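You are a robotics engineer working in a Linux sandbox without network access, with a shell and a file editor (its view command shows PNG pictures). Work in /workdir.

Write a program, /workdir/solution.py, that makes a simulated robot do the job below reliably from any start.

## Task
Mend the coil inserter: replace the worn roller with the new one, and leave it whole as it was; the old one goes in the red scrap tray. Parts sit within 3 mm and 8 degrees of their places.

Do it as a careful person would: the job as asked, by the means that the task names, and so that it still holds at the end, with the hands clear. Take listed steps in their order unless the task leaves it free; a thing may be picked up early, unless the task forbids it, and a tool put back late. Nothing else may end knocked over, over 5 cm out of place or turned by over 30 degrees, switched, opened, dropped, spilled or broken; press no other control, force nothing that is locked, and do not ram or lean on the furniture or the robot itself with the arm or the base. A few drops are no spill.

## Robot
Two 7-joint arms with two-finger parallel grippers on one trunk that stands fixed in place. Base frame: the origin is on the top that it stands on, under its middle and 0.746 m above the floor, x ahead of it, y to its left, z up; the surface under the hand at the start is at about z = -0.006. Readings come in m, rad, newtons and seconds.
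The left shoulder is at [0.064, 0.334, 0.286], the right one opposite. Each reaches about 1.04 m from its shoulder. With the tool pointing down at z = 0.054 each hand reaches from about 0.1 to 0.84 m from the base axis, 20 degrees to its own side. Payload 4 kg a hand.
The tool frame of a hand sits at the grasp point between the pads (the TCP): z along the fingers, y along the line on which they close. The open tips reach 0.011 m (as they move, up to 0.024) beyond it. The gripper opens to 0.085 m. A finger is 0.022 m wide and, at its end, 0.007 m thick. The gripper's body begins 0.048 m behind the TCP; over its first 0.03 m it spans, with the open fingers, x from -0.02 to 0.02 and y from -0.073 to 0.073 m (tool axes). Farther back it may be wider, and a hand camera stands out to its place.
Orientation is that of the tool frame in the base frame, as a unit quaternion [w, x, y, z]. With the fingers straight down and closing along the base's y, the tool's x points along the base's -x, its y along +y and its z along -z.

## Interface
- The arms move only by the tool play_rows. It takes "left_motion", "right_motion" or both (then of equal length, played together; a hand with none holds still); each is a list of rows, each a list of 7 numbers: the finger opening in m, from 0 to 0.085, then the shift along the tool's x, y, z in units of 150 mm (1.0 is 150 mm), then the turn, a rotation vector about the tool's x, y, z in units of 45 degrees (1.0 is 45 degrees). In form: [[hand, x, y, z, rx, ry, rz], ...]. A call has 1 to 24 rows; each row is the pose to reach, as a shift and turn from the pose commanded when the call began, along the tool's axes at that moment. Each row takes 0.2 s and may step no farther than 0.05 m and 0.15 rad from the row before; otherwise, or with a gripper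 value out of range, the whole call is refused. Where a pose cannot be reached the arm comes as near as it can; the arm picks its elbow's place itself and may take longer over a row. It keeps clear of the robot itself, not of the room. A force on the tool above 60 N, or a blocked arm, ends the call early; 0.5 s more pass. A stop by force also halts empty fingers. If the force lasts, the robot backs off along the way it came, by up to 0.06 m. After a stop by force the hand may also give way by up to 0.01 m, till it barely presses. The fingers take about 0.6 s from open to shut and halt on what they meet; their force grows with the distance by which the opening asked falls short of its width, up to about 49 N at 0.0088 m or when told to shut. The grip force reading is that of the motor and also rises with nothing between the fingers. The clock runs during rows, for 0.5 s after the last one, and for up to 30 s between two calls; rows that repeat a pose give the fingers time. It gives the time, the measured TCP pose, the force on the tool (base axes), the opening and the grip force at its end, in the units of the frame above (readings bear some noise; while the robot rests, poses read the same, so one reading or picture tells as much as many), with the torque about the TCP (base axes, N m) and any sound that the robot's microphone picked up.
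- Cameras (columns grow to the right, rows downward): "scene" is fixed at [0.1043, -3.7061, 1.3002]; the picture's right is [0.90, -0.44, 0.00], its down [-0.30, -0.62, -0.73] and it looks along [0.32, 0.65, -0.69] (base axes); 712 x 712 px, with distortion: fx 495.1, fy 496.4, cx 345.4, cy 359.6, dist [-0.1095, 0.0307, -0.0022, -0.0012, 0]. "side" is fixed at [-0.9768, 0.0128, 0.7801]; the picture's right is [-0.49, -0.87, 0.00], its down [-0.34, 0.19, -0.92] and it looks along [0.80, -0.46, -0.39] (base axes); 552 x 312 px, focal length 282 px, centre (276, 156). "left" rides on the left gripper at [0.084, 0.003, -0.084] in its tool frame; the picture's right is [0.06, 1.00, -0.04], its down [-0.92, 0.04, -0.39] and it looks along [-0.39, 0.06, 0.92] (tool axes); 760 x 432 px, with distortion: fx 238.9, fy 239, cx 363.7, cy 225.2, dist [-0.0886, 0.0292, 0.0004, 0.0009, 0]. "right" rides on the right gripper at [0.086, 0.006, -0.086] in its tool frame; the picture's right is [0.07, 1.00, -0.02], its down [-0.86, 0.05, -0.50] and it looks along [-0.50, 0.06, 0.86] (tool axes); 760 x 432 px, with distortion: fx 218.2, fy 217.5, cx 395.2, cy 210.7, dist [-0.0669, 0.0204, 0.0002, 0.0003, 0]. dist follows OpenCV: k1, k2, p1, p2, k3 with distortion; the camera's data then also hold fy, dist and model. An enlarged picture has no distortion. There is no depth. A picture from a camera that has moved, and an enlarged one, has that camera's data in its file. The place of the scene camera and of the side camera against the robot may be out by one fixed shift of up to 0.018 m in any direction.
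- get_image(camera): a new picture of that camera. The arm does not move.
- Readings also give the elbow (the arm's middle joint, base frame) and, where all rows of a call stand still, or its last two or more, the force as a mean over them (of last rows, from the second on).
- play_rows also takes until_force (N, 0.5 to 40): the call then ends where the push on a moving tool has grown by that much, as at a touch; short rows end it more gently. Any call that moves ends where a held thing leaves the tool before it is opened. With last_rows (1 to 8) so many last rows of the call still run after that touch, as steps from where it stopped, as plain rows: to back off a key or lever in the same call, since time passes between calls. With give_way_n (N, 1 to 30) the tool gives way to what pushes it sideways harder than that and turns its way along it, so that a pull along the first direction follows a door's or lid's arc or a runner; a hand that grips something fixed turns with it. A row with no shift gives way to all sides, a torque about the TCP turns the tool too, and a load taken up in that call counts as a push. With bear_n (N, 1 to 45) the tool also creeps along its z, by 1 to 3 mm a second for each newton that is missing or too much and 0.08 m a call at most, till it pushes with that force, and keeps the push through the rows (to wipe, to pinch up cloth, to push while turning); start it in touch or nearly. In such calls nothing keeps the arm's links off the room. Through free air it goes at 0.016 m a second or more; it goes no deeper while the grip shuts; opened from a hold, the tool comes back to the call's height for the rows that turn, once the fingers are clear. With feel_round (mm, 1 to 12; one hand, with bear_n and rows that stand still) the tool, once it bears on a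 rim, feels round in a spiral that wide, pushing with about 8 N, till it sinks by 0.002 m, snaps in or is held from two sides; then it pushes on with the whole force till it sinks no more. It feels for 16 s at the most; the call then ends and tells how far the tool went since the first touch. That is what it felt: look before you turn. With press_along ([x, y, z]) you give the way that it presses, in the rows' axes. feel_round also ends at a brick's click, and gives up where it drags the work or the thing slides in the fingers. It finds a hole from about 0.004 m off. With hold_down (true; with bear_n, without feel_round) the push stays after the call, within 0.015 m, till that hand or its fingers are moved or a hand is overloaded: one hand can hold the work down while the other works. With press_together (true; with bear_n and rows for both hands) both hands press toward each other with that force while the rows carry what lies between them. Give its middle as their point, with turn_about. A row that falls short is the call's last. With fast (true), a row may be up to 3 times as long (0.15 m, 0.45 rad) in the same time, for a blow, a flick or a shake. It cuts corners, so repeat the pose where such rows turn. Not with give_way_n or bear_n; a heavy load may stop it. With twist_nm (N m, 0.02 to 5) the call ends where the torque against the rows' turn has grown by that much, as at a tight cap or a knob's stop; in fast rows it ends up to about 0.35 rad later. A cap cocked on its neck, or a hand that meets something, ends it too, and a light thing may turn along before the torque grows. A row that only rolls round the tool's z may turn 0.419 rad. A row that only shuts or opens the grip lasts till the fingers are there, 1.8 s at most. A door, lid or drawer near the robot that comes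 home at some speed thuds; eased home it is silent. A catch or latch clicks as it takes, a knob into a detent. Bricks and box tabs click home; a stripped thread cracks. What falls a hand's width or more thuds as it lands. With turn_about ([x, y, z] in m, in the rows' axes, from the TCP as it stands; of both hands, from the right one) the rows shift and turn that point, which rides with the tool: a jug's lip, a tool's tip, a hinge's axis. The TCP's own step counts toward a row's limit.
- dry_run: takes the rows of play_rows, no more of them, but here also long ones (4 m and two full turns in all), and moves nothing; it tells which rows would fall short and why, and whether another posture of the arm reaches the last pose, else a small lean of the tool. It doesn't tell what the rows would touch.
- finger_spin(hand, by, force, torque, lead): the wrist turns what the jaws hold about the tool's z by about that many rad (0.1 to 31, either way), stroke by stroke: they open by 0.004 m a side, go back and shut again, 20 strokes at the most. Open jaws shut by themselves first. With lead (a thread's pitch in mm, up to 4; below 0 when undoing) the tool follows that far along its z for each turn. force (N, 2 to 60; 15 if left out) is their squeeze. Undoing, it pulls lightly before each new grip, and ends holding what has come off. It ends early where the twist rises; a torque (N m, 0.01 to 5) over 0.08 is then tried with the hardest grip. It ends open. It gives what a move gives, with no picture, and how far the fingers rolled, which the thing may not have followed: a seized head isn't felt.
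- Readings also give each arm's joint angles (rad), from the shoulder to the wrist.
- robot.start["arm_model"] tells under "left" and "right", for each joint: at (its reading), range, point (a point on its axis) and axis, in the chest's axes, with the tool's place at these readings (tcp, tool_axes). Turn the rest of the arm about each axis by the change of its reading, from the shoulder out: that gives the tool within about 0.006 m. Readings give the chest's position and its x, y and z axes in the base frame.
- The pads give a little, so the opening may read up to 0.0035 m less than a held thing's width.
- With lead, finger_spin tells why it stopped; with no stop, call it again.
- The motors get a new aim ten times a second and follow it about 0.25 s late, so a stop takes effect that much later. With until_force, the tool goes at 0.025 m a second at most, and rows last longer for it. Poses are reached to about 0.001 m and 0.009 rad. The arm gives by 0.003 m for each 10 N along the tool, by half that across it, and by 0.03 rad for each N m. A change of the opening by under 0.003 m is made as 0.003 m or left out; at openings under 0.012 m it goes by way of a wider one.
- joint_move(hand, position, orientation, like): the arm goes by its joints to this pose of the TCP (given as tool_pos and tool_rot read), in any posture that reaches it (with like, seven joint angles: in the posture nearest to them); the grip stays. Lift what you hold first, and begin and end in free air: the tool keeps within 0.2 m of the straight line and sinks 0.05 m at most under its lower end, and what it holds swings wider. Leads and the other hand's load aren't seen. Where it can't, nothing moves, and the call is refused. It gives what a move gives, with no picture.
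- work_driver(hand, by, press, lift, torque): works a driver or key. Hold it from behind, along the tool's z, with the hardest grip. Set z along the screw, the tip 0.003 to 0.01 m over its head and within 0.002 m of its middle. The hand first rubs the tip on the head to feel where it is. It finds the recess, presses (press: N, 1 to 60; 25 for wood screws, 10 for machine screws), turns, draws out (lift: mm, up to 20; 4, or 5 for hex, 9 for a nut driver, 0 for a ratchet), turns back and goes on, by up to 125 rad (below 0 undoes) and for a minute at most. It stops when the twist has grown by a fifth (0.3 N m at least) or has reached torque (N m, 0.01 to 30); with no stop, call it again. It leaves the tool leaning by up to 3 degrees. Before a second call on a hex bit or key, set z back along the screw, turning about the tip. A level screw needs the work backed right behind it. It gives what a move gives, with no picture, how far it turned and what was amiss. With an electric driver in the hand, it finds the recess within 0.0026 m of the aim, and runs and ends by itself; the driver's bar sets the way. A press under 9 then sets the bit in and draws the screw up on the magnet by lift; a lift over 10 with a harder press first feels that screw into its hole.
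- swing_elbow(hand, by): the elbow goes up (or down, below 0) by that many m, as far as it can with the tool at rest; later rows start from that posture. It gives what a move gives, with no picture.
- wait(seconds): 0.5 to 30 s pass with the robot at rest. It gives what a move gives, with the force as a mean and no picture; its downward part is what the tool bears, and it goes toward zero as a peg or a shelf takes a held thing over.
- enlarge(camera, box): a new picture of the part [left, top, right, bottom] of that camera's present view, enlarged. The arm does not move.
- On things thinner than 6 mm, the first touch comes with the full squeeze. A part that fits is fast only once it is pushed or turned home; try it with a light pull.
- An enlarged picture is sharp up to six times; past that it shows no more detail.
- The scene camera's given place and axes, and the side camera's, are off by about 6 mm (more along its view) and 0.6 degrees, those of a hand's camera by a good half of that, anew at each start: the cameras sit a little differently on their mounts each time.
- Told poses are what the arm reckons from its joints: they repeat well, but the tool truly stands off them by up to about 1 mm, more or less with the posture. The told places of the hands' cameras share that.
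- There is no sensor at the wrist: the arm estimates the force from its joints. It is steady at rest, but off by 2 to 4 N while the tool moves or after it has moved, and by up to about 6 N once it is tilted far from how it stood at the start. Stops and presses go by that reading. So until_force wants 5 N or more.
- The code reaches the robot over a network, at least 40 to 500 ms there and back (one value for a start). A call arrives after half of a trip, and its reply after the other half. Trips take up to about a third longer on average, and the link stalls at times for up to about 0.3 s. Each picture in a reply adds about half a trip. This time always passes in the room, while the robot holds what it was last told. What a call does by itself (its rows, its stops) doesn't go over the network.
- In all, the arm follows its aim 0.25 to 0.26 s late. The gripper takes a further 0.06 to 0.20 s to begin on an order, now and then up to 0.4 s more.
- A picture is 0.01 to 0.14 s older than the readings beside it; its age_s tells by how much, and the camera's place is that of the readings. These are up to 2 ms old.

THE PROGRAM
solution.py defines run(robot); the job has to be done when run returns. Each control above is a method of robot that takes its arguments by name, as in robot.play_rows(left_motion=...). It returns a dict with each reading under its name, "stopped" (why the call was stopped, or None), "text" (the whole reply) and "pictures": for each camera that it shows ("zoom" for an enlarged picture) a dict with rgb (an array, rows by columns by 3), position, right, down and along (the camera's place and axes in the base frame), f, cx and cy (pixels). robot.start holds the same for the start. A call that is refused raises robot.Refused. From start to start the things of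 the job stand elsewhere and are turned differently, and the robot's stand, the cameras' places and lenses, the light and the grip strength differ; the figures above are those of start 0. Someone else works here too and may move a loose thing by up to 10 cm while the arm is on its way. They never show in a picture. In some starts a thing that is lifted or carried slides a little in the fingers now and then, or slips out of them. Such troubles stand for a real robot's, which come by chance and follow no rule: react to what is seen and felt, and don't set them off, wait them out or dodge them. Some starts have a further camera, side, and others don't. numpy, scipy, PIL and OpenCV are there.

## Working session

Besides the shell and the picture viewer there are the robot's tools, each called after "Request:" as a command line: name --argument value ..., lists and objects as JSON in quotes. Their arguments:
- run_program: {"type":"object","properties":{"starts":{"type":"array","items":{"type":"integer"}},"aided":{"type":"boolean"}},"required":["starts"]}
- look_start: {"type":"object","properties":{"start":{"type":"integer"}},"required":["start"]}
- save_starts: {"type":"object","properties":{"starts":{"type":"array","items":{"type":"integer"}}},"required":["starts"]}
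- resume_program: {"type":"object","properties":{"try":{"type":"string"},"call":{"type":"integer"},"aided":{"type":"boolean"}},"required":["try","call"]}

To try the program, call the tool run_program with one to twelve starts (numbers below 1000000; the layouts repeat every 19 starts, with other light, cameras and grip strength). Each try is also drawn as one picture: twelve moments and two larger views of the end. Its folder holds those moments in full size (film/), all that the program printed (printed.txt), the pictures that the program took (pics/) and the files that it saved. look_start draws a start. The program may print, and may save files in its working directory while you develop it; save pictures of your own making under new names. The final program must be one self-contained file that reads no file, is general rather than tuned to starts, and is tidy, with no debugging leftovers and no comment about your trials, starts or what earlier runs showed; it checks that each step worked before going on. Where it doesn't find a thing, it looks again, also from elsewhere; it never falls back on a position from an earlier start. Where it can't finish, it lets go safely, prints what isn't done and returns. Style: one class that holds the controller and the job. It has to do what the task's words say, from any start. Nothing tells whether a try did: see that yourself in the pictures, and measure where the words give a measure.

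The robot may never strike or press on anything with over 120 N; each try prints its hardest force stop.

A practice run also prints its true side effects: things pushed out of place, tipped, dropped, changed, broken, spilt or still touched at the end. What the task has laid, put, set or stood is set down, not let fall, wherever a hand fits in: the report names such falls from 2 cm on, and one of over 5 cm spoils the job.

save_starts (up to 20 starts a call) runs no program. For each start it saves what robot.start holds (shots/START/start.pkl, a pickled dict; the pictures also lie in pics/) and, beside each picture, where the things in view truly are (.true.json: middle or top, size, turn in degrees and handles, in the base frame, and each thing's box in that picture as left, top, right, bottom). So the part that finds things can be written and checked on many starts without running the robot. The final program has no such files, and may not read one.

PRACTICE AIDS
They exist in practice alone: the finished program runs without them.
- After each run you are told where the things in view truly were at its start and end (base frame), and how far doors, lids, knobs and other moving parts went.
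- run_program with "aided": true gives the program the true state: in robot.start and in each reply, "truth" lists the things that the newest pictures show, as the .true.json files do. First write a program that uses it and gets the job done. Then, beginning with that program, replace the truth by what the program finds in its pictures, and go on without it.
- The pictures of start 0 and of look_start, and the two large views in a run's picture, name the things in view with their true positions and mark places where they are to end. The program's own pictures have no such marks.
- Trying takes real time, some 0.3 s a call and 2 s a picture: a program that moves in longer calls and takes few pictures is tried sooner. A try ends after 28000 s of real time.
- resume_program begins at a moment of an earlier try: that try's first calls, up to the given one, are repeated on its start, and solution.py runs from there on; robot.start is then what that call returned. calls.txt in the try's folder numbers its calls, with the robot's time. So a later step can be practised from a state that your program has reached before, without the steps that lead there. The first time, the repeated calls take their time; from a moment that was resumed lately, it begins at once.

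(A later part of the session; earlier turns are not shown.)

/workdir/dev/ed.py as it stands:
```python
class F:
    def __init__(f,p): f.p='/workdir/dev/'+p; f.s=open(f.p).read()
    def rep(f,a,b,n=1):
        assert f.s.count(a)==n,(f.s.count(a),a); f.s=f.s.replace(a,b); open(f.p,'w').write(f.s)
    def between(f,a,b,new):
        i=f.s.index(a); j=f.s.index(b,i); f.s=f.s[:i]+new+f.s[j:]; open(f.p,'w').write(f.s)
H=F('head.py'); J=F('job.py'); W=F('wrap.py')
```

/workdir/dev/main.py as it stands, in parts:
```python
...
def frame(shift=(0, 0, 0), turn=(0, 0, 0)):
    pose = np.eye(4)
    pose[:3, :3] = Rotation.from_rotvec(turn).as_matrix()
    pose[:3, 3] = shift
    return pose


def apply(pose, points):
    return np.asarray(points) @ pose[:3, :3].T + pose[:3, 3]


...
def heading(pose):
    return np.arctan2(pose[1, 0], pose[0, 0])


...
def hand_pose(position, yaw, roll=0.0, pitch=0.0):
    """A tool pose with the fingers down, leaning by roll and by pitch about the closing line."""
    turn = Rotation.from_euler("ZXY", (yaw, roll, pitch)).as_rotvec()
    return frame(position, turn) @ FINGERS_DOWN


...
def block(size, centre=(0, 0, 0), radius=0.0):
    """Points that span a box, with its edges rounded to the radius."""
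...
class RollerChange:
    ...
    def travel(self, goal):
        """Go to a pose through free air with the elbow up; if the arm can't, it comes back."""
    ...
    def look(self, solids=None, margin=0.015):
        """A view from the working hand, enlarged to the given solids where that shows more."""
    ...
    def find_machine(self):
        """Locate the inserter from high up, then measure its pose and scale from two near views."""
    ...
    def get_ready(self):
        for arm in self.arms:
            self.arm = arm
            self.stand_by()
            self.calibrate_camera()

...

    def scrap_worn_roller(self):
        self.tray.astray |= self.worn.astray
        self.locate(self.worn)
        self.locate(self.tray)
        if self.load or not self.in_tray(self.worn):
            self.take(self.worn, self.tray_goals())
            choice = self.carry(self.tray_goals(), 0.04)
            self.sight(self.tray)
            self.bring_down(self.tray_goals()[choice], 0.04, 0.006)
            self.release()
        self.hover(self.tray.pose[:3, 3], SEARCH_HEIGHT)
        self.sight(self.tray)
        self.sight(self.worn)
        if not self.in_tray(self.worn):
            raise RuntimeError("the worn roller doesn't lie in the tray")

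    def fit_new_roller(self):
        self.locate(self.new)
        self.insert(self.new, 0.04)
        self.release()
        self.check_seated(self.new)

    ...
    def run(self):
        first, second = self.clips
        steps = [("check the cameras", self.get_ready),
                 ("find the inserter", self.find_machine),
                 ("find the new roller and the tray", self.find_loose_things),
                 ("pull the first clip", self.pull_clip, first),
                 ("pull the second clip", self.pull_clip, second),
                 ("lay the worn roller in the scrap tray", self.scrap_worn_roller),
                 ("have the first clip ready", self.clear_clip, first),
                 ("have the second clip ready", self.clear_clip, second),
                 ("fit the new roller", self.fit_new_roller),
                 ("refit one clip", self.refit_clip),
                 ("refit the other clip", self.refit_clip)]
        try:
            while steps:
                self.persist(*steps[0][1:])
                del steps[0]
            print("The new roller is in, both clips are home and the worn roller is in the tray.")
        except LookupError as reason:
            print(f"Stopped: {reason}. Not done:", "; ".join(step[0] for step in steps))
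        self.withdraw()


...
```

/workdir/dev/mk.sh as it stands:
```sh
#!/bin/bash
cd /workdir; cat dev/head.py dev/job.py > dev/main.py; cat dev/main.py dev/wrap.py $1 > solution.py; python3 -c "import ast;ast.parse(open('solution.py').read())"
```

Request:
run_program --starts '[209,210,211,212,213,214,215,216,217,218,219,220]'

```text
start 209: the program ran to its end; ended at 296 s after 169 calls; force stops 0; side effects: none; picture: runs/036_start209/film.png
truly, at the start (base frame, m): new roller middle [0.176, -0.231, 0.011], turned 147.0 degrees; bearing clip middle [0.248, -0.077, 0.074], turned -57.0 degrees; bearing clip middle [0.335, -0.21, 0.074], turned -57.0 degrees; worn roller middle [0.291, -0.143, 0.055], turned -57.0 degrees; scrap tray top [0.365, -0.34, -0.002], turned -49.0 degrees; roller leaflet middle [0.437, 0.075, 0.119], turned -61.0 degrees; red scrap tray middle [0.365, -0.34, 0.007], turned -49.0 degrees; window handle middle [0.566, 0.186, 0.73], turned to 0.0 degrees (shut 0.0, open 90.0); banded greyboard pack middle [0.752, -0.454, 0.021], turned -67.0 degrees; banded greyboard pack middle [0.751, -0.45, 0.003], turned -64.0 degrees
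truly, at the end (base frame, m): new roller middle [0.291, -0.143, 0.055], turned 123.0 degrees; bearing clip middle [0.248, -0.077, 0.074], turned -57.0 degrees; bearing clip middle [0.335, -0.21, 0.074], turned -57.0 degrees; worn roller middle [0.364, -0.341, 0.014], turned -140.0 degrees; scrap tray top [0.365, -0.34, -0.002], turned -49.0 degrees; disc binding leaflet middle [0.214, 0.452, 0.119], turned -57.0 degrees; roller leaflet middle [0.437, 0.075, 0.119], turned -61.0 degrees; green binding disc middle [0.106, 0.183, 0.012], turned 33.0 degrees; red binding disc middle [0.075, 0.163, 0.012], turned 33.0 degrees; blue binding disc middle [0.044, 0.143, 0.012], turned 33.0 degrees
truly, parts that move: window handle turns from 0 (shut) to 90 (open) degrees: 0 at the start, 0 to 0 on the way, 0 at the end
The new roller is in, both clips are home and the worn roller is in the tray.

start 210: the program ran to its end; ended at 272 s after 168 calls; force stops 0; side effects: none; picture: runs/036_start210/film.png
truly, at the start (base frame, m): new roller middle [0.319, 0.153, 0.013], turned 16.0 degrees; bearing clip middle [0.343, -0.039, 0.081], turned -95.0 degrees; bearing clip middle [0.329, -0.208, 0.081], turned -95.0 degrees; worn roller middle [0.336, -0.124, 0.061], turned -95.0 degrees; scrap tray top [0.267, -0.337, -0.001], turned -117.0 degrees; roller leaflet middle [0.583, -0.225, 0.118], turned -94.0 degrees; banded greyboard pack middle [0.528, -0.635, 0.021], turned -115.0 degrees; green binding disc middle [0.395, 0.248, 0.015], turned -5.0 degrees; banded greyboard pack middle [0.529, -0.632, 0.003], turned -111.0 degrees; red binding disc middle [0.355, 0.251, 0.015], turned -5.0 degrees; red scrap tray middle [0.267, -0.337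, 0.008], turned -117.0 degrees; disc binding leaflet middle [0.641, 0.394, 0.118], turned -95.0 degrees; blue binding disc middle [0.316, 0.255, 0.015], turned -5.0 degrees; yellow binding disc middle [0.276, 0.258, 0.015], turned -5.0 degrees
truly, at the end (base frame, m): new roller middle [0.336, -0.124, 0.061], turned 86.0 degrees; bearing clip middle [0.343, -0.039, 0.081], turned -95.0 degrees; bearing clip middle [0.329, -0.208, 0.081], turned -95.0 degrees; worn roller middle [0.268, -0.339, 0.016], turned -27.0 degrees; scrap tray top [0.267, -0.338, -0.001], turned -117.0 degrees; punched pocket notebook middle [0.361, 0.581, 0.047], turned -5.0 degrees; red scrap tray middle [0.267, -0.338, 0.008], turned -117.0 degrees
The new roller is in, both clips are home and the worn roller is in the tray.

start 211: the program ran to its end; ended at 258 s after 178 calls; force stops 0; side effects: none; picture: runs/036_start211/film.png
truly, at the start (base frame, m): new roller middle [0.105, -0.115, 0.009], turned 73.0 degrees; bearing clip middle [0.327, -0.08, 0.073], turned -45.0 degrees; bearing clip middle [0.439, -0.193, 0.073], turned -45.0 degrees; worn roller middle [0.383, -0.136, 0.054], turned -45.0 degrees; scrap tray top [0.46, -0.345, -0.004], turned -64.0 degrees; roller leaflet middle [0.538, 0.048, 0.123], turned -47.0 degrees; red scrap tray middle [0.46, -0.345, 0.007], turned -64.0 degrees; window handle middle [0.587, 0.241, 0.729], turned to 0.0 degrees (shut 0.0, open 90.0)
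truly, at the end (base frame, m): new roller middle [0.383, -0.136, 0.054], turned 135.0 degrees; bearing clip middle [0.327, -0.08, 0.073], turned -45.0 degrees; bearing clip middle [0.439, -0.193, 0.073], turned -45.0 degrees; worn roller middle [0.459, -0.345, 0.013], turned 26.0 degrees; scrap tray top [0.461, -0.345, -0.004], turned -64.0 degrees; disc binding leaflet middle [0.189, 0.432, 0.123], turned -45.0 degrees; green binding disc middle [0.137, 0.148, 0.011], turned 45.0 degrees; red binding disc middle [0.11, 0.122, 0.011], turned 45.0 degrees; blue binding disc middle [0.083, 0.095, 0.011], turned 45.0 degrees; roller leaflet middle [0.538, 0.048, 0.123], turned -47.0 degrees
truly, parts that move: window handle turns from 0 (shut) to 90 (open) degrees: 0 at the start, 0 to 0 on the way, 0 at the end
Trying again: the worn roller has slipped out of the fingers
The new roller is in, both clips are home and the worn roller is in the tray.

start 212: the program ran to its end; ended at 279 s after 170 calls; force stops 0; side effects: none; picture: runs/036_start212/film.png
truly, at the start (base frame, m): new roller middle [0.169, -0.001, 0.015], turned -174.0 degrees; bearing clip middle [0.321, -0.022, 0.08], turned -89.0 degrees; bearing clip middle [0.324, -0.184, 0.08], turned -89.0 degrees; worn roller middle [0.322, -0.103, 0.061], turned -89.0 degrees; scrap tray top [0.283, -0.341, 0.002], turned -88.0 degrees; roller leaflet middle [0.585, -0.145, 0.138], turned -88.0 degrees; red scrap tray middle [0.283, -0.341, 0.013], turned -88.0 degrees; green binding disc middle [0.341, 0.273, 0.016], turned 1.0 degrees; red binding disc middle [0.304, 0.272, 0.016], turned 1.0 degrees
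truly, at the end (base frame, m): new roller middle [0.322, -0.103, 0.061], turned -89.0 degrees; bearing clip middle [0.324, -0.184, 0.08], turned -90.0 degrees; worn roller middle [0.283, -0.342, 0.019], turned -178.0 degrees; scrap tray top [0.283, -0.341, 0.002], turned -88.0 degrees; punched pocket notebook middle [0.281, 0.602, 0.047], turned 1.0 degrees; red scrap tray middle [0.283, -0.341, 0.013], turned -88.0 degrees
The new roller is in, both clips are home and the worn roller is in the tray.

start 213: the program ran to its end; ended at 309 s after 167 calls; force stops 0; side effects: none; picture: runs/036_start213/film.png
truly, at the start (base frame, m): new roller middle [0.241, 0.007, 0.014], turned -99.0 degrees; bearing clip middle [0.328, 0.035, 0.081], turned -80.0 degrees; bearing clip middle [0.358, -0.128, 0.081], turned -80.0 degrees; worn roller middle [0.343, -0.047, 0.061], turned -80.0 degrees; scrap tray top [0.338, -0.303, 0.001], turned -77.0 degrees; roller leaflet middle [0.602, 0.009, 0.137], turned -79.0 degrees; red scrap tray middle [0.338, -0.303, 0.011], turned -77.0 degrees; banded greyboard pack middle [0.652, -0.507, 0.024], turned -29.0 degrees; banded greyboard pack middle [0.649, -0.506, 0.006], turned -25.0 degrees; window handle middle [0.725, 0.149, 0.733], turned to 0.0 degrees (shut 0.0, open 90.0)
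truly, at the end (base frame, m): new roller middle [0.343, -0.047, 0.061], turned -80.0 degrees; bearing clip middle [0.328, 0.035, 0.081], turned -80.0 degrees; bearing clip middle [0.358, -0.128, 0.081], turned -80.0 degrees; worn roller middle [0.338, -0.303, 0.018], turned -167.0 degrees; scrap tray top [0.339, -0.303, 0.001], turned -77.0 degrees; punched pocket notebook middle [0.187, 0.641, 0.048], turned 10.0 degrees
truly, parts that move: window handle turns from 0 (shut) to 90 (open) degrees: 0 at the start, 0 to 0 on the way, 0 at the end
The new roller is in, both clips are home and the worn roller is in the tray.

start 214: the program ran to its end; ended at 320 s after 186 calls; force stops 0; side effects: none; picture: runs/036_start214/film.png
truly, at the start (base frame, m): new roller middle [0.427, 0.1, 0.016], turned 128.0 degrees; bearing clip middle [0.353, -0.042, 0.08], turned -97.0 degrees; bearing clip middle [0.334, -0.198, 0.08], turned -97.0 degrees; worn roller middle [0.343, -0.12, 0.061], turned -97.0 degrees; scrap tray top [0.274, -0.301, 0.003], turned -91.0 degrees; banded greyboard pack middle [0.487, -0.589, 0.027], turned -110.0 degrees; banded greyboard pack middle [0.488, -0.586, 0.009], turned -106.0 degrees; roller leaflet middle [0.588, -0.179, 0.129], turned -98.0 degrees; red scrap tray middle [0.274, -0.301, 0.013], turned -91.0 degrees; green binding disc middle [0.421, 0.249, 0.021], turned -7.0 degrees; red binding disc middle [0.378, 0.254, 0.021], turned -7.0 degrees
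truly, at the end (base frame, m): new roller middle [0.343, -0.121, 0.061], turned -97.0 degrees; bearing clip middle [0.353, -0.042, 0.08], turned -97.0 degrees; bearing clip middle [0.334, -0.198, 0.08], turned -97.0 degrees; worn roller middle [0.272, -0.297, 0.02], turned 179.0 degrees; scrap tray top [0.273, -0.301, 0.003], turned -91.0 degrees; punched pocket notebook middle [0.397, 0.583, 0.056], turned -7.0 degrees
Trying again: something is in the way of the new roller
The new roller is in, both clips are home and the worn roller is in the tray.

start 215: the program ran to its end; ended at 287 s after 184 calls; force stops 0; side effects: none; picture: runs/036_start215/film.png
truly, at the start (base frame, m): new roller middle [0.401, 0.199, 0.016], turned -23.0 degrees; bearing clip middle [0.331, 0.021, 0.081], turned -87.0 degrees; bearing clip middle [0.341, -0.14, 0.081], turned -87.0 degrees; worn roller middle [0.336, -0.06, 0.062], turned -87.0 degrees; scrap tray top [0.286, -0.222, 0.003], turned -93.0 degrees; roller leaflet middle [0.564, -0.09, 0.133], turned -88.0 degrees; red scrap tray middle [0.286, -0.222, 0.014], turned -93.0 degrees; banded greyboard pack middle [0.551, -0.488, 0.027], turned -87.0 degrees; banded greyboard pack middle [0.551, -0.484, 0.008], turned -83.0 degrees; green binding disc middle [0.339, 0.316, 0.018], turned 3.0 degrees; red binding disc middle [0.301, 0.314, 0.018], turned 3.0 degrees; blue binding disc middle [0.263, 0.311, 0.018], turned 3.0 degrees; yellow binding disc middle [0.226, 0.309, 0.018], turned 3.0 degrees
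truly, at the end (base frame, m): new roller middle [0.336, -0.06, 0.062], turned -87.0 degrees; bearing clip middle [0.331, 0.021, 0.081], turned -87.0 degrees; bearing clip middle [0.341, -0.14, 0.081], turned -87.0 degrees; worn roller middle [0.288, -0.224, 0.02], turned -3.0 degrees; scrap tray top [0.287, -0.222, 0.003], turned -93.0 degrees; punched pocket notebook middle [0.262, 0.642, 0.048], turned 3.0 degrees; yellow binding disc middle [0.226, 0.309, 0.018], turned 3.0 degrees
Trying again: the new roller has slipped out of the fingers
The new roller is in, both clips are home and the worn roller is in the tray.

start 216: the program ran to its end; ended at 249 s after 169 calls; force stops 0; side effects: none; picture: runs/036_start216/film.png
truly, at the start (base frame, m): new roller middle [0.253, 0.011, 0.013], turned -79.0 degrees; bearing clip middle [0.346, 0.02, 0.077], turned -88.0 degrees; bearing clip middle [0.352, -0.141, 0.077], turned -88.0 degrees; worn roller middle [0.349, -0.06, 0.058], turned -88.0 degrees; scrap tray top [0.301, -0.284, -0.001], turned -75.0 degrees; roller leaflet middle [0.567, 0.025, 0.135], turned -91.0 degrees; red scrap tray middle [0.301, -0.284, 0.009], turned -75.0 degrees; banded greyboard pack middle [0.582, -0.53, 0.023], turned -131.0 degrees; banded greyboard pack middle [0.584, -0.527, 0.005], turned -127.0 degrees
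truly, at the end (base frame, m): new roller middle [0.348, -0.06, 0.058], turned -88.0 degrees; bearing clip middle [0.346, 0.02, 0.077], turned -87.0 degrees; bearing clip middle [0.352, -0.141, 0.077], turned -87.0 degrees; worn roller middle [0.301, -0.288, 0.016], turned -165.0 degrees; scrap tray top [0.301, -0.284, -0.001], turned -75.0 degrees; punched pocket notebook middle [0.289, 0.643, 0.046], turned 2.0 degrees
The new roller is in, both clips are home and the worn roller is in the tray.

start 217: the program ran to its end; ended at 291 s after 169 calls; force stops 0; side effects: none; picture: runs/036_start217/film.png
truly, at the start (base frame, m): new roller middle [0.166, 0.07, 0.017], turned -34.0 degrees; bearing clip middle [0.363, 0.023, 0.088], turned -88.0 degrees; bearing clip middle [0.37, -0.154, 0.088], turned -88.0 degrees; worn roller middle [0.366, -0.065, 0.067], turned -88.0 degrees; scrap tray top [0.378, -0.306, 0.002], turned -116.0 degrees; roller leaflet middle [0.579, 0.044, 0.129], turned -85.0 degrees; red scrap tray middle [0.378, -0.306, 0.011], turned -116.0 degrees; green binding disc middle [0.382, 0.311, 0.018], turned 2.0 degrees; banded greyboard pack middle [0.611, -0.547, 0.027], turned -107.0 degrees; red binding disc middle [0.342, 0.31, 0.018], turned 2.0 degrees; banded greyboard pack middle [0.611, -0.543, 0.008], turned -103.0 degrees; blue binding disc middle [0.301, 0.308, 0.018], turned 2.0 degrees
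truly, at the end (base frame, m): new roller middle [0.366, -0.065, 0.067], turned -88.0 degrees; bearing clip middle [0.363, 0.023, 0.088], turned -88.0 degrees; bearing clip middle [0.37, -0.154, 0.088], turned -90.0 degrees; worn roller middle [0.378, -0.306, 0.02], turned -26.0 degrees; scrap tray top [0.378, -0.306, 0.002], turned -116.0 degrees; punched pocket notebook middle [0.308, 0.638, 0.051], turned 2.0 degrees
The new roller is in, both clips are home and the worn roller is in the tray.

start 218: the program ran to its end; ended at 267 s after 173 calls; force stops 0; side effects: none; picture: runs/036_start218/film.png
truly, at the start (base frame, m): new roller middle [0.287, 0.124, 0.02], turned 14.0 degrees; bearing clip middle [0.341, 0.029, 0.082], turned -76.0 degrees; bearing clip middle [0.381, -0.137, 0.082], turned -76.0 degrees; worn roller middle [0.361, -0.054, 0.062], turned -76.0 degrees; scrap tray top [0.331, -0.251, -0.001], turned 96.0 degrees; roller leaflet middle [0.602, 0.029, 0.121], turned -77.0 degrees; red scrap tray middle [0.331, -0.251, 0.009], turned 96.0 degrees; green binding disc middle [0.302, 0.317, 0.016], turned 14.0 degrees; red binding disc middle [0.262, 0.307, 0.016], turned 14.0 degrees; blue binding disc middle [0.223, 0.298, 0.016], turned 14.0 degrees; yellow binding disc middle [0.184, 0.288, 0.016], turned 14.0 degrees
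truly, at the end (base frame, m): new roller middle [0.361, -0.053, 0.062], turned 104.0 degrees; bearing clip middle [0.341, 0.029, 0.082], turned -76.0 degrees; bearing clip middle [0.381, -0.137, 0.082], turned -76.0 degrees; worn roller middle [0.334, -0.254, 0.017], turned 6.0 degrees; scrap tray top [0.331, -0.251, -0.001], turned 96.0 degrees; yellow binding disc middle [0.184, 0.288, 0.016], turned 14.0 degrees
The new roller is in, both clips are home and the worn roller is in the tray.

start 219: the program ran to its end; ended at 225 s after 164 calls; force stops 0; side effects: none; picture: runs/036_start219/film.png
truly, at the start (base frame, m): new roller middle [0.151, 0.045, 0.017], turned 40.0 degrees; bearing clip middle [0.245, -0.019, 0.076], turned -50.0 degrees; bearing clip middle [0.348, -0.143, 0.076], turned -50.0 degrees; worn roller middle [0.297, -0.081, 0.057], turned -50.0 degrees; scrap tray top [0.373, -0.256, -0.002], turned -70.0 degrees; roller leaflet middle [0.435, 0.111, 0.129], turned -51.0 degrees; red scrap tray middle [0.373, -0.256, 0.008], turned -70.0 degrees; window handle middle [0.532, 0.278, 0.731], turned to 0.0 degrees (shut 0.0, open 90.0)
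truly, at the end (base frame, m): new roller middle [0.296, -0.081, 0.057], turned -50.0 degrees; bearing clip middle [0.245, -0.019, 0.076], turned -51.0 degrees; bearing clip middle [0.348, -0.143, 0.076], turned -51.0 degrees; worn roller middle [0.375, -0.259, 0.015], turned 20.0 degrees; scrap tray top [0.374, -0.256, -0.002], turned -70.0 degrees; roller leaflet middle [0.435, 0.111, 0.129], turned -51.0 degrees; disc binding leaflet middle [0.152, 0.502, 0.129], turned -50.0 degrees; green binding disc middle [0.079, 0.225, 0.014], turned 40.0 degrees; red binding disc middle [0.048, 0.2, 0.014], turned 40.0 degrees; blue binding disc middle [0.018, 0.174, 0.014], turned 40.0 degrees; window handle middle [0.532, 0.278, 0.731], turned to 0.0 degrees (shut 0.0, open 90.0)
truly, parts that move: window handle turns from 0 (shut) to 90 (open) degrees: 0 at the start, 0 to 0 on the way, 0 at the end
The new roller is in, both clips are home and the worn roller is in the tray.

start 220: the program ran to its end; ended at 362 s after 222 calls; force stops 0; side effects: none; picture: runs/036_start220/film.png
truly, at the start (base frame, m): new roller middle [0.206, 0.227, 0.012], turned 17.0 degrees; bearing clip middle [0.293, 0.05, 0.076], turned -77.0 degrees; bearing clip middle [0.33, -0.106, 0.076], turned -77.0 degrees; worn roller middle [0.311, -0.028, 0.057], turned -77.0 degrees; scrap tray top [0.365, -0.227, -0.001], turned -95.0 degrees; roller leaflet middle [0.567, 0.032, 0.13], turned -77.0 degrees; red scrap tray middle [0.365, -0.227, 0.009], turned -95.0 degrees; green binding disc middle [0.25, 0.343, 0.013], turned 13.0 degrees; red binding disc middle [0.214, 0.334, 0.013], turned 13.0 degrees; blue binding disc middle [0.177, 0.325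, 0.013], turned 13.0 degrees; yellow binding disc middle [0.141, 0.317, 0.013], turned 13.0 degrees; disc binding leaflet middle [0.444, 0.557, 0.13], turned -77.0 degrees
truly, at the end (base frame, m): new roller middle [0.312, -0.028, 0.057], turned 103.0 degrees; bearing clip middle [0.293, 0.05, 0.076], turned -77.0 degrees; bearing clip middle [0.33, -0.106, 0.076], turned -76.0 degrees; worn roller middle [0.365, -0.224, 0.015], turned -6.0 degrees; scrap tray top [0.366, -0.227, -0.001], turned -95.0 degrees; punched pocket notebook middle [0.12, 0.651, 0.044], turned 13.0 degrees; disc binding leaflet middle [0.444, 0.557, 0.13], turned -77.0 degrees; blue binding disc middle [0.177, 0.325, 0.013], turned 13.0 degrees; red binding disc middle [0.214, 0.334, 0.013], turned 13.0 degrees; yellow binding disc middle [0.141, 0.317, 0.013], turned 13.0 degrees; green binding disc middle [0.25, 0.343, 0.013], turned 13.0 degrees
Trying again: the bearing clip has slipped out of the fingers
Trying again: the bearing clip has slipped out of the fingers
The new roller is in, both clips are home and the worn roller is in the tray.
```

```bash
cd /workdir; cat dev/pp.py; ls runs/036_start212/pics | grep png | tail -8 | tr '\n' ' '; ls runs/036_start214/pics | grep png | tr '\n' ' '
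```

```text
import sys,glob,cv2,numpy as np
c=int(sys.argv[1]); L=[]; W=min(760,1500//c)
for a in sys.argv[2:]:
    if '/' in a: R=a; continue
    f=sorted(glob.glob(f'{R}/pics/%03d_*.png'%int(a)))[0]; im=cv2.imread(f); im=(255*(im/255.)**.7).astype(np.uint8)
    im=cv2.resize(im,(W,W*432//760),interpolation=cv2.INTER_AREA); cv2.putText(im,R.split('_')[-1]+' '+f.split('/')[-1][:-4],(5,18),0,.55,(0,255,255),2); L.append(im)
L+=[L[0]*0]*(-len(L)%c); cv2.imwrite('/workdir/pics/v1.png',np.vstack([np.hstack(L[k:k+c]) for k in range(0,len(L),c)]))
164_zoom.png 166_zoom.png 172_zoom.png 174_zoom.png 176_zoom.png 177_zoom.png 184_zoom.png 197_zoom.png 000_left.png 000_right.png 000_scene.png 000_side.png 002_zoom.png 006_zoom.png 009_right.png 011_zoom.png 014_zoom.png 016_zoom.png 025_right.png 026_zoom.png 029_zoom.png 031_right.png 032_zoom.png 035_zoom.png 038_right.png 040_zoom.png 046_zoom.png 049_zoom.png 056_zoom.png 058_right.png 069_zoom.png 075_zoom.png 077_zoom.png 085_zoom.png 087_zoom.png 093_left.png 096_left.png 097_left.png 114_zoom.png 115_zoom.png 120_zoom.png 129_zoom.png 133_right.png 135_right.png 138_zoom.png 139_right.png 145_zoom.png 148_zoom.png 152_zoom.png 154_zoom.png 156_zoom.png 157_zoom.png 165_zoom.png 176_zoom.png 185_zoom.png 190_zoom.png 192_zoom.png 194_zoom.png 195_zoom.png 202_zoom.png 213_zoom.png 
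```

```bash
cd /workdir; ls runs/036_start212/pics | grep png | tail -14 | tr '\n' ' '; python3 dev/pp.py 3 runs/036_start212 $(ls runs/036_start212/pics | grep png | tail -9 | head -1 | cut -c1-3) 176 197 runs/036_start214 129 133 145
```

```text
136_zoom.png 141_zoom.png 143_zoom.png 145_zoom.png 146_zoom.png 153_zoom.png 164_zoom.png 166_zoom.png 172_zoom.png 174_zoom.png 176_zoom.png 177_zoom.png 184_zoom.png 197_zoom.png 
```

View /workdir/pics/v1.png

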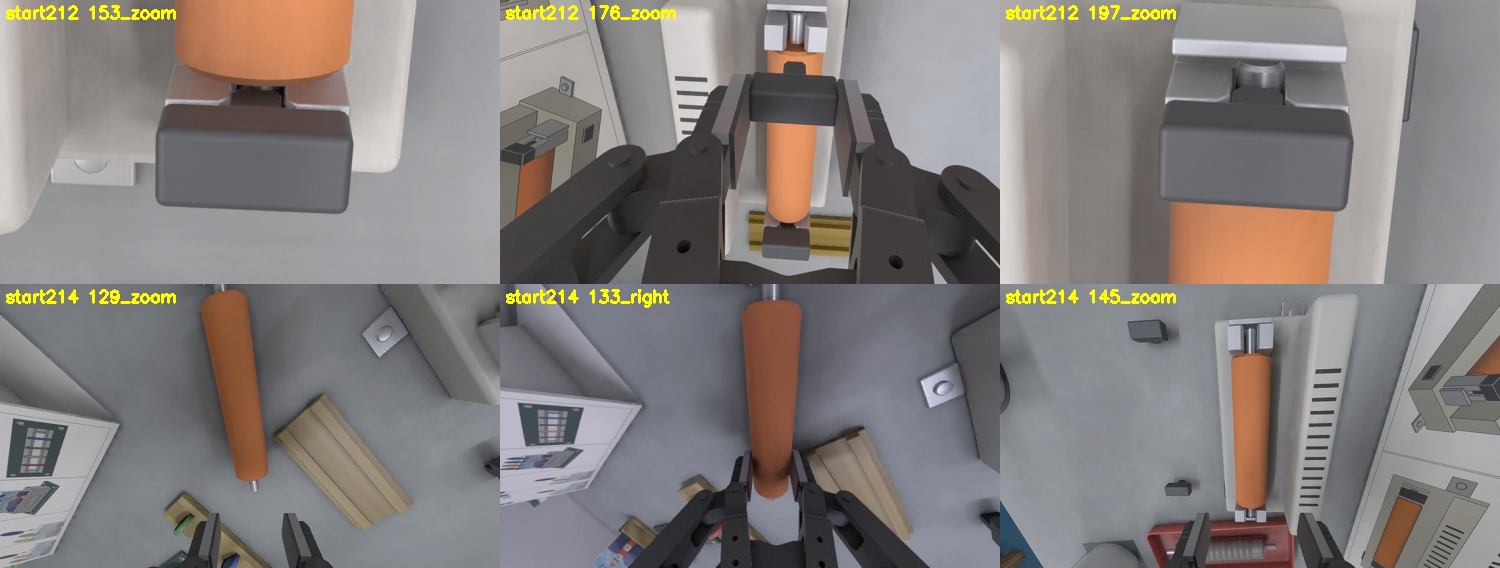

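```bash
cd /workdir; ls pics | head -50 | tr '\n' ' '; cat > /tmp/hook.py <<'EOF'

def _hook(job):
    job.get_ready(); job.find_machine()
    c = np.array([t['centre'] for t in job.robot.start['truth'] if t['name'] == 'roller leaflet'][0])
    x = apply(inv(job.machine), c)[0]
    job.travel(hand_pose(apply(job.machine, (x, 0.02, 0.16)), heading(job.machine) + np.pi / 2, 0, -0.3))
    v = job.look([apply(frame(c, (0, 0, heading(job.machine))), block((0.36, 0.06, 0.26)))], 0.0)
    cv2.imwrite('leaf.png', v.image[..., ::-1])
    job.robot.get_image(camera='right')
EOF
dev/mk.sh /tmp/hook.py
```

```text
m1.png m2.png m3.png v1.png 
```

Request:
run_program --starts '[3,22,41,6]' --aided true

```text
start 3: the program ran to its end; ended at 35 s after 18 calls; force stops 0; side effects: none; picture: runs/037_start3/film.png
truly, at the start (base frame, m): new roller middle [0.169, -0.001, 0.015], turned -174.0 degrees; bearing clip middle [0.321, -0.022, 0.08], turned -89.0 degrees; bearing clip middle [0.324, -0.184, 0.08], turned -89.0 degrees; worn roller middle [0.322, -0.103, 0.061], turned -89.0 degrees; scrap tray top [0.283, -0.341, 0.002], turned -88.0 degrees; roller leaflet middle [0.585, -0.145, 0.138], turned -88.0 degrees; banded greyboard pack middle [0.523, -0.571, 0.025], turned -97.0 degrees; red scrap tray middle [0.283, -0.341, 0.013], turned -88.0 degrees; banded greyboard pack middle [0.523, -0.567, 0.007], turned -94.0 degrees; green binding disc middle [0.341, 0.273, 0.016], turned 1.0 degrees; red binding disc middle [0.304, 0.272, 0.016], turned 1.0 degrees; disc binding leaflet middle [0.577, 0.441, 0.138], turned -89.0 degrees
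truly, at the end (base frame, m): new roller middle [0.169, -0.001, 0.015], turned -174.0 degrees; bearing clip middle [0.321, -0.022, 0.08], turned -89.0 degrees; bearing clip middle [0.324, -0.184, 0.08], turned -89.0 degrees; worn roller middle [0.322, -0.103, 0.061], turned -89.0 degrees; scrap tray top [0.283, -0.341, 0.002], turned -88.0 degrees; roller leaflet middle [0.585, -0.145, 0.138], turned -88.0 degrees; red scrap tray middle [0.283, -0.341, 0.013], turned -88.0 degrees; blue binding disc middle [0.267, 0.271, 0.016], turned 1.0 degrees; red binding disc middle [0.304, 0.272, 0.016], turned 1.0 degrees; yellow binding disc middle [0.23, 0.271, 0.016], turned 1.0 degrees; green binding disc middle [0.341, 0.273, 0.016], turned 1.0 degrees; disc binding leaflet middle [0.577, 0.441, 0.138], turned -89.0 degrees
[ WARN:0@35.266] global loadsave.cpp:1063 imwrite_ Unsupported depth image for selected encoder is fallbacked to CV_8U.

start 22: the program ran to its end; ended at 28 s after 17 calls; force stops 0; side effects: none; picture: runs/037_start22/film.png
truly, at the start (base frame, m): new roller middle [0.169, -0.001, 0.015], turned -174.0 degrees; bearing clip middle [0.321, -0.022, 0.08], turned -89.0 degrees; bearing clip middle [0.324, -0.184, 0.08], turned -89.0 degrees; worn roller middle [0.322, -0.103, 0.061], turned -89.0 degrees; scrap tray top [0.283, -0.341, 0.002], turned -88.0 degrees; roller leaflet middle [0.585, -0.145, 0.138], turned -88.0 degrees; banded greyboard pack middle [0.523, -0.571, 0.025], turned -97.0 degrees; banded greyboard pack middle [0.523, -0.567, 0.007], turned -94.0 degrees; red scrap tray middle [0.283, -0.341, 0.013], turned -88.0 degrees; green binding disc middle [0.341, 0.273, 0.016], turned 1.0 degrees
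truly, at the end (base frame, m): new roller middle [0.169, -0.001, 0.015], turned -174.0 degrees; bearing clip middle [0.321, -0.022, 0.08], turned -89.0 degrees; bearing clip middle [0.324, -0.184, 0.08], turned -89.0 degrees; worn roller middle [0.322, -0.103, 0.061], turned -89.0 degrees; scrap tray top [0.283, -0.341, 0.002], turned -88.0 degrees; roller leaflet middle [0.585, -0.145, 0.138], turned -88.0 degrees; red scrap tray middle [0.283, -0.341, 0.013], turned -88.0 degrees; blue binding disc middle [0.267, 0.271, 0.016], turned 1.0 degrees; red binding disc middle [0.304, 0.272, 0.016], turned 1.0 degrees; yellow binding disc middle [0.23, 0.271, 0.016], turned 1.0 degrees; green binding disc middle [0.341, 0.273, 0.016], turned 1.0 degrees; disc binding leaflet middle [0.577, 0.441, 0.138], turned -89.0 degrees
[ WARN:0@32.042] global loadsave.cpp:1063 imwrite_ Unsupported depth image for selected encoder is fallbacked to CV_8U.

start 41: the program ran to its end; ended at 27 s after 17 calls; force stops 0; side effects: none; picture: runs/037_start41/film.png
truly, at the start (base frame, m): new roller middle [0.169, -0.001, 0.015], turned -174.0 degrees; bearing clip middle [0.321, -0.022, 0.08], turned -89.0 degrees; bearing clip middle [0.324, -0.184, 0.08], turned -89.0 degrees; worn roller middle [0.322, -0.103, 0.061], turned -89.0 degrees; scrap tray top [0.283, -0.341, 0.002], turned -88.0 degrees; banded greyboard pack middle [0.523, -0.571, 0.025], turned -97.0 degrees; banded greyboard pack middle [0.523, -0.567, 0.007], turned -94.0 degrees; red scrap tray middle [0.283, -0.341, 0.013], turned -88.0 degrees; roller leaflet middle [0.585, -0.145, 0.138], turned -88.0 degrees; window handle middle [0.731, 0.028, 0.734], turned to 0.0 degrees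 (shut 0.0, open 90.0)
truly, at the end (base frame, m): new roller middle [0.169, -0.001, 0.015], turned -174.0 degrees; bearing clip middle [0.321, -0.022, 0.08], turned -89.0 degrees; bearing clip middle [0.324, -0.184, 0.08], turned -89.0 degrees; worn roller middle [0.322, -0.103, 0.061], turned -89.0 degrees; scrap tray top [0.283, -0.341, 0.002], turned -88.0 degrees; roller leaflet middle [0.585, -0.145, 0.138], turned -88.0 degrees; red scrap tray middle [0.283, -0.341, 0.013], turned -88.0 degrees; blue binding disc middle [0.267, 0.271, 0.016], turned 1.0 degrees; red binding disc middle [0.304, 0.272, 0.016], turned 1.0 degrees; yellow binding disc middle [0.23, 0.271, 0.016], turned 1.0 degrees; green binding disc middle [0.341, 0.273, 0.016], turned 1.0 degrees; disc binding leaflet middle [0.577, 0.441, 0.138], turned -89.0 degrees
truly, parts that move: window handle turns from 0 (shut) to 90 (open) degrees: 0 at the start, 0 to 0 on the way, 0 at the end
[ WARN:0@29.453] global loadsave.cpp:1063 imwrite_ Unsupported depth image for selected encoder is fallbacked to CV_8U.

start 6: the program ran to its end; ended at 26 s after 17 calls; force stops 0; side effects: none; picture: runs/037_start6/film.png
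truly, at the start (base frame, m): new roller middle [0.401, 0.199, 0.016], turned -23.0 degrees; bearing clip middle [0.331, 0.021, 0.081], turned -87.0 degrees; bearing clip middle [0.341, -0.14, 0.081], turned -87.0 degrees; worn roller middle [0.336, -0.06, 0.062], turned -87.0 degrees; scrap tray top [0.286, -0.222, 0.003], turned -93.0 degrees; red scrap tray middle [0.286, -0.222, 0.014], turned -93.0 degrees; roller leaflet middle [0.564, -0.09, 0.133], turned -88.0 degrees; green binding disc middle [0.339, 0.316, 0.018], turned 3.0 degrees; red binding disc middle [0.301, 0.314, 0.018], turned 3.0 degrees; blue binding disc middle [0.263, 0.311, 0.018], turned 3.0 degrees; banded greyboard pack middle [0.551, -0.488, 0.027], turned -87.0 degrees; yellow binding disc middle [0.226, 0.309, 0.018], turned 3.0 degrees; banded greyboard pack middle [0.551, -0.484, 0.008], turned -83.0 degrees
truly, at the end (base frame, m): new roller middle [0.401, 0.199, 0.016], turned -23.0 degrees; bearing clip middle [0.331, 0.021, 0.081], turned -87.0 degrees; bearing clip middle [0.341, -0.14, 0.081], turned -87.0 degrees; worn roller middle [0.336, -0.06, 0.062], turned -87.0 degrees; scrap tray top [0.286, -0.222, 0.003], turned -93.0 degrees; roller leaflet middle [0.564, -0.09, 0.133], turned -88.0 degrees; red scrap tray middle [0.286, -0.222, 0.014], turned -93.0 degrees; blue binding disc middle [0.263, 0.311, 0.018], turned 3.0 degrees; red binding disc middle [0.301, 0.314, 0.018], turned 3.0 degrees; yellow binding disc middle [0.226, 0.309, 0.018], turned 3.0 degrees; green binding disc middle [0.339, 0.316, 0.018], turned 3.0 degrees
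[ WARN:0@29.652] global loadsave.cpp:1063 imwrite_ Unsupported depth image for selected encoder is fallbacked to CV_8U.
```

```bash
cd /workdir; cp dev/main.py solution.py; python3 - <<'EOF'
import cv2,glob,numpy as np
L=[]
for r in sorted(glob.glob('runs/037*')):
    im=cv2.imread(sorted(glob.glob(r+'/p0*.jpg'))[-1]); im=(255*(im/255.)**.75).astype(np.uint8); L.append(cv2.resize(im,(760,432))[::-1,::-1] if 0 else cv2.resize(im,(760,432)))
cv2.imwrite('pics/v1.png',np.vstack([np.hstack(L[:2]),np.hstack(L[2:4])]))
EOF
```

```text
(no output)
```

View /workdir/pics/v1.png

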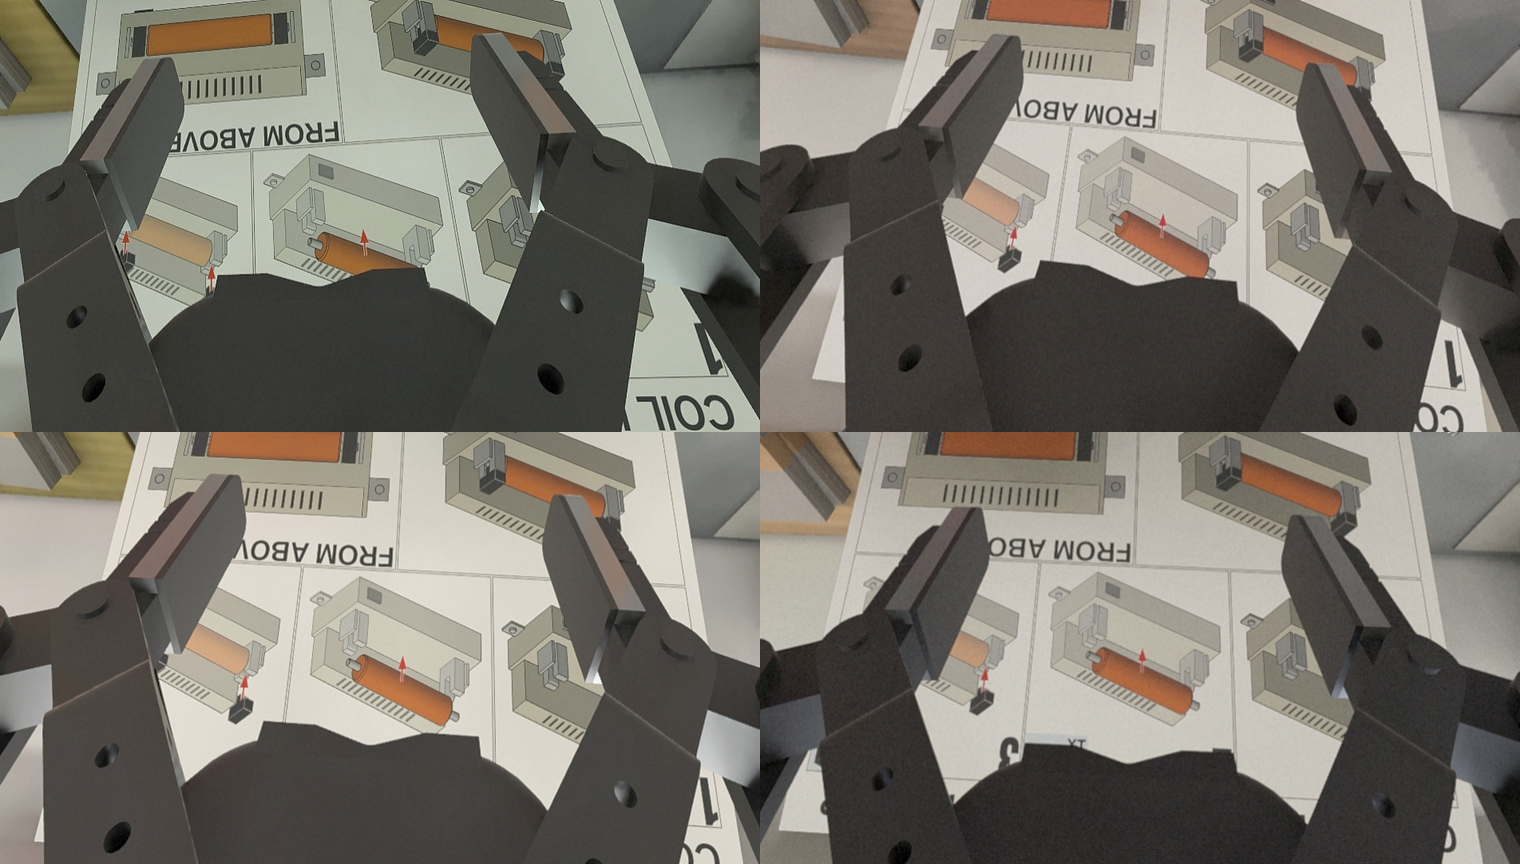

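```bash
cd /workdir/dev; cat > /tmp/e.py <<'EOF'
from ed import *
J.rep('trial','place',3)
J.rep('''                 ("refit the other clip", self.refit_clip)]
''','''                 ("refit the other clip", self.refit_clip),
                 ("see that the worn roller is still in the tray", self.scrap_worn_roller)]
''')
J.rep('''    def scrap_worn_roller(self):
''','''    def scrap_worn_roller(self):
        """Lay the worn roller in the tray, unless it is there, and look that it lies inside."""
''')
J.rep('''    def fit_new_roller(self):
''','''    def fit_new_roller(self):
        """Lower the new roller's shafts into the bearings and look that it sits there."""
''')
EOF
PYTHONPATH=. python3 /tmp/e.py; cd ..; dev/mk.sh; awk 'length>100{print FILENAME": "FNR}' dev/main.py; cp dev/main.py solution.py; cp dev/main.py dev/main_v9.py; grep -n -A10 "def stand_by" solution.py
```

```text
925:    def stand_by(self):
926-        """Fold the arm up by its shoulder, as far to its own side as the wall leaves room."""
927-        arm, spot = self.arm, None
928-        for azimuth in arm.side * np.radians(range(-20, 71, 10)):
929-            place = arm.shoulder + 0.225 * np.array((np.cos(azimuth), np.sin(azimuth), 0))
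930-            if spot is not None and (self.machine is None
931-                                     or apply(inv(self.machine), place)[1] > WALL_LINE - 0.1):
932-                break
933-            spot, yaw = place, azimuth + arm.side * np.pi / 2
934-        self.travel(hand_pose((*spot[:2], self.bench + SURVEY_HEIGHT), yaw))
935-
```

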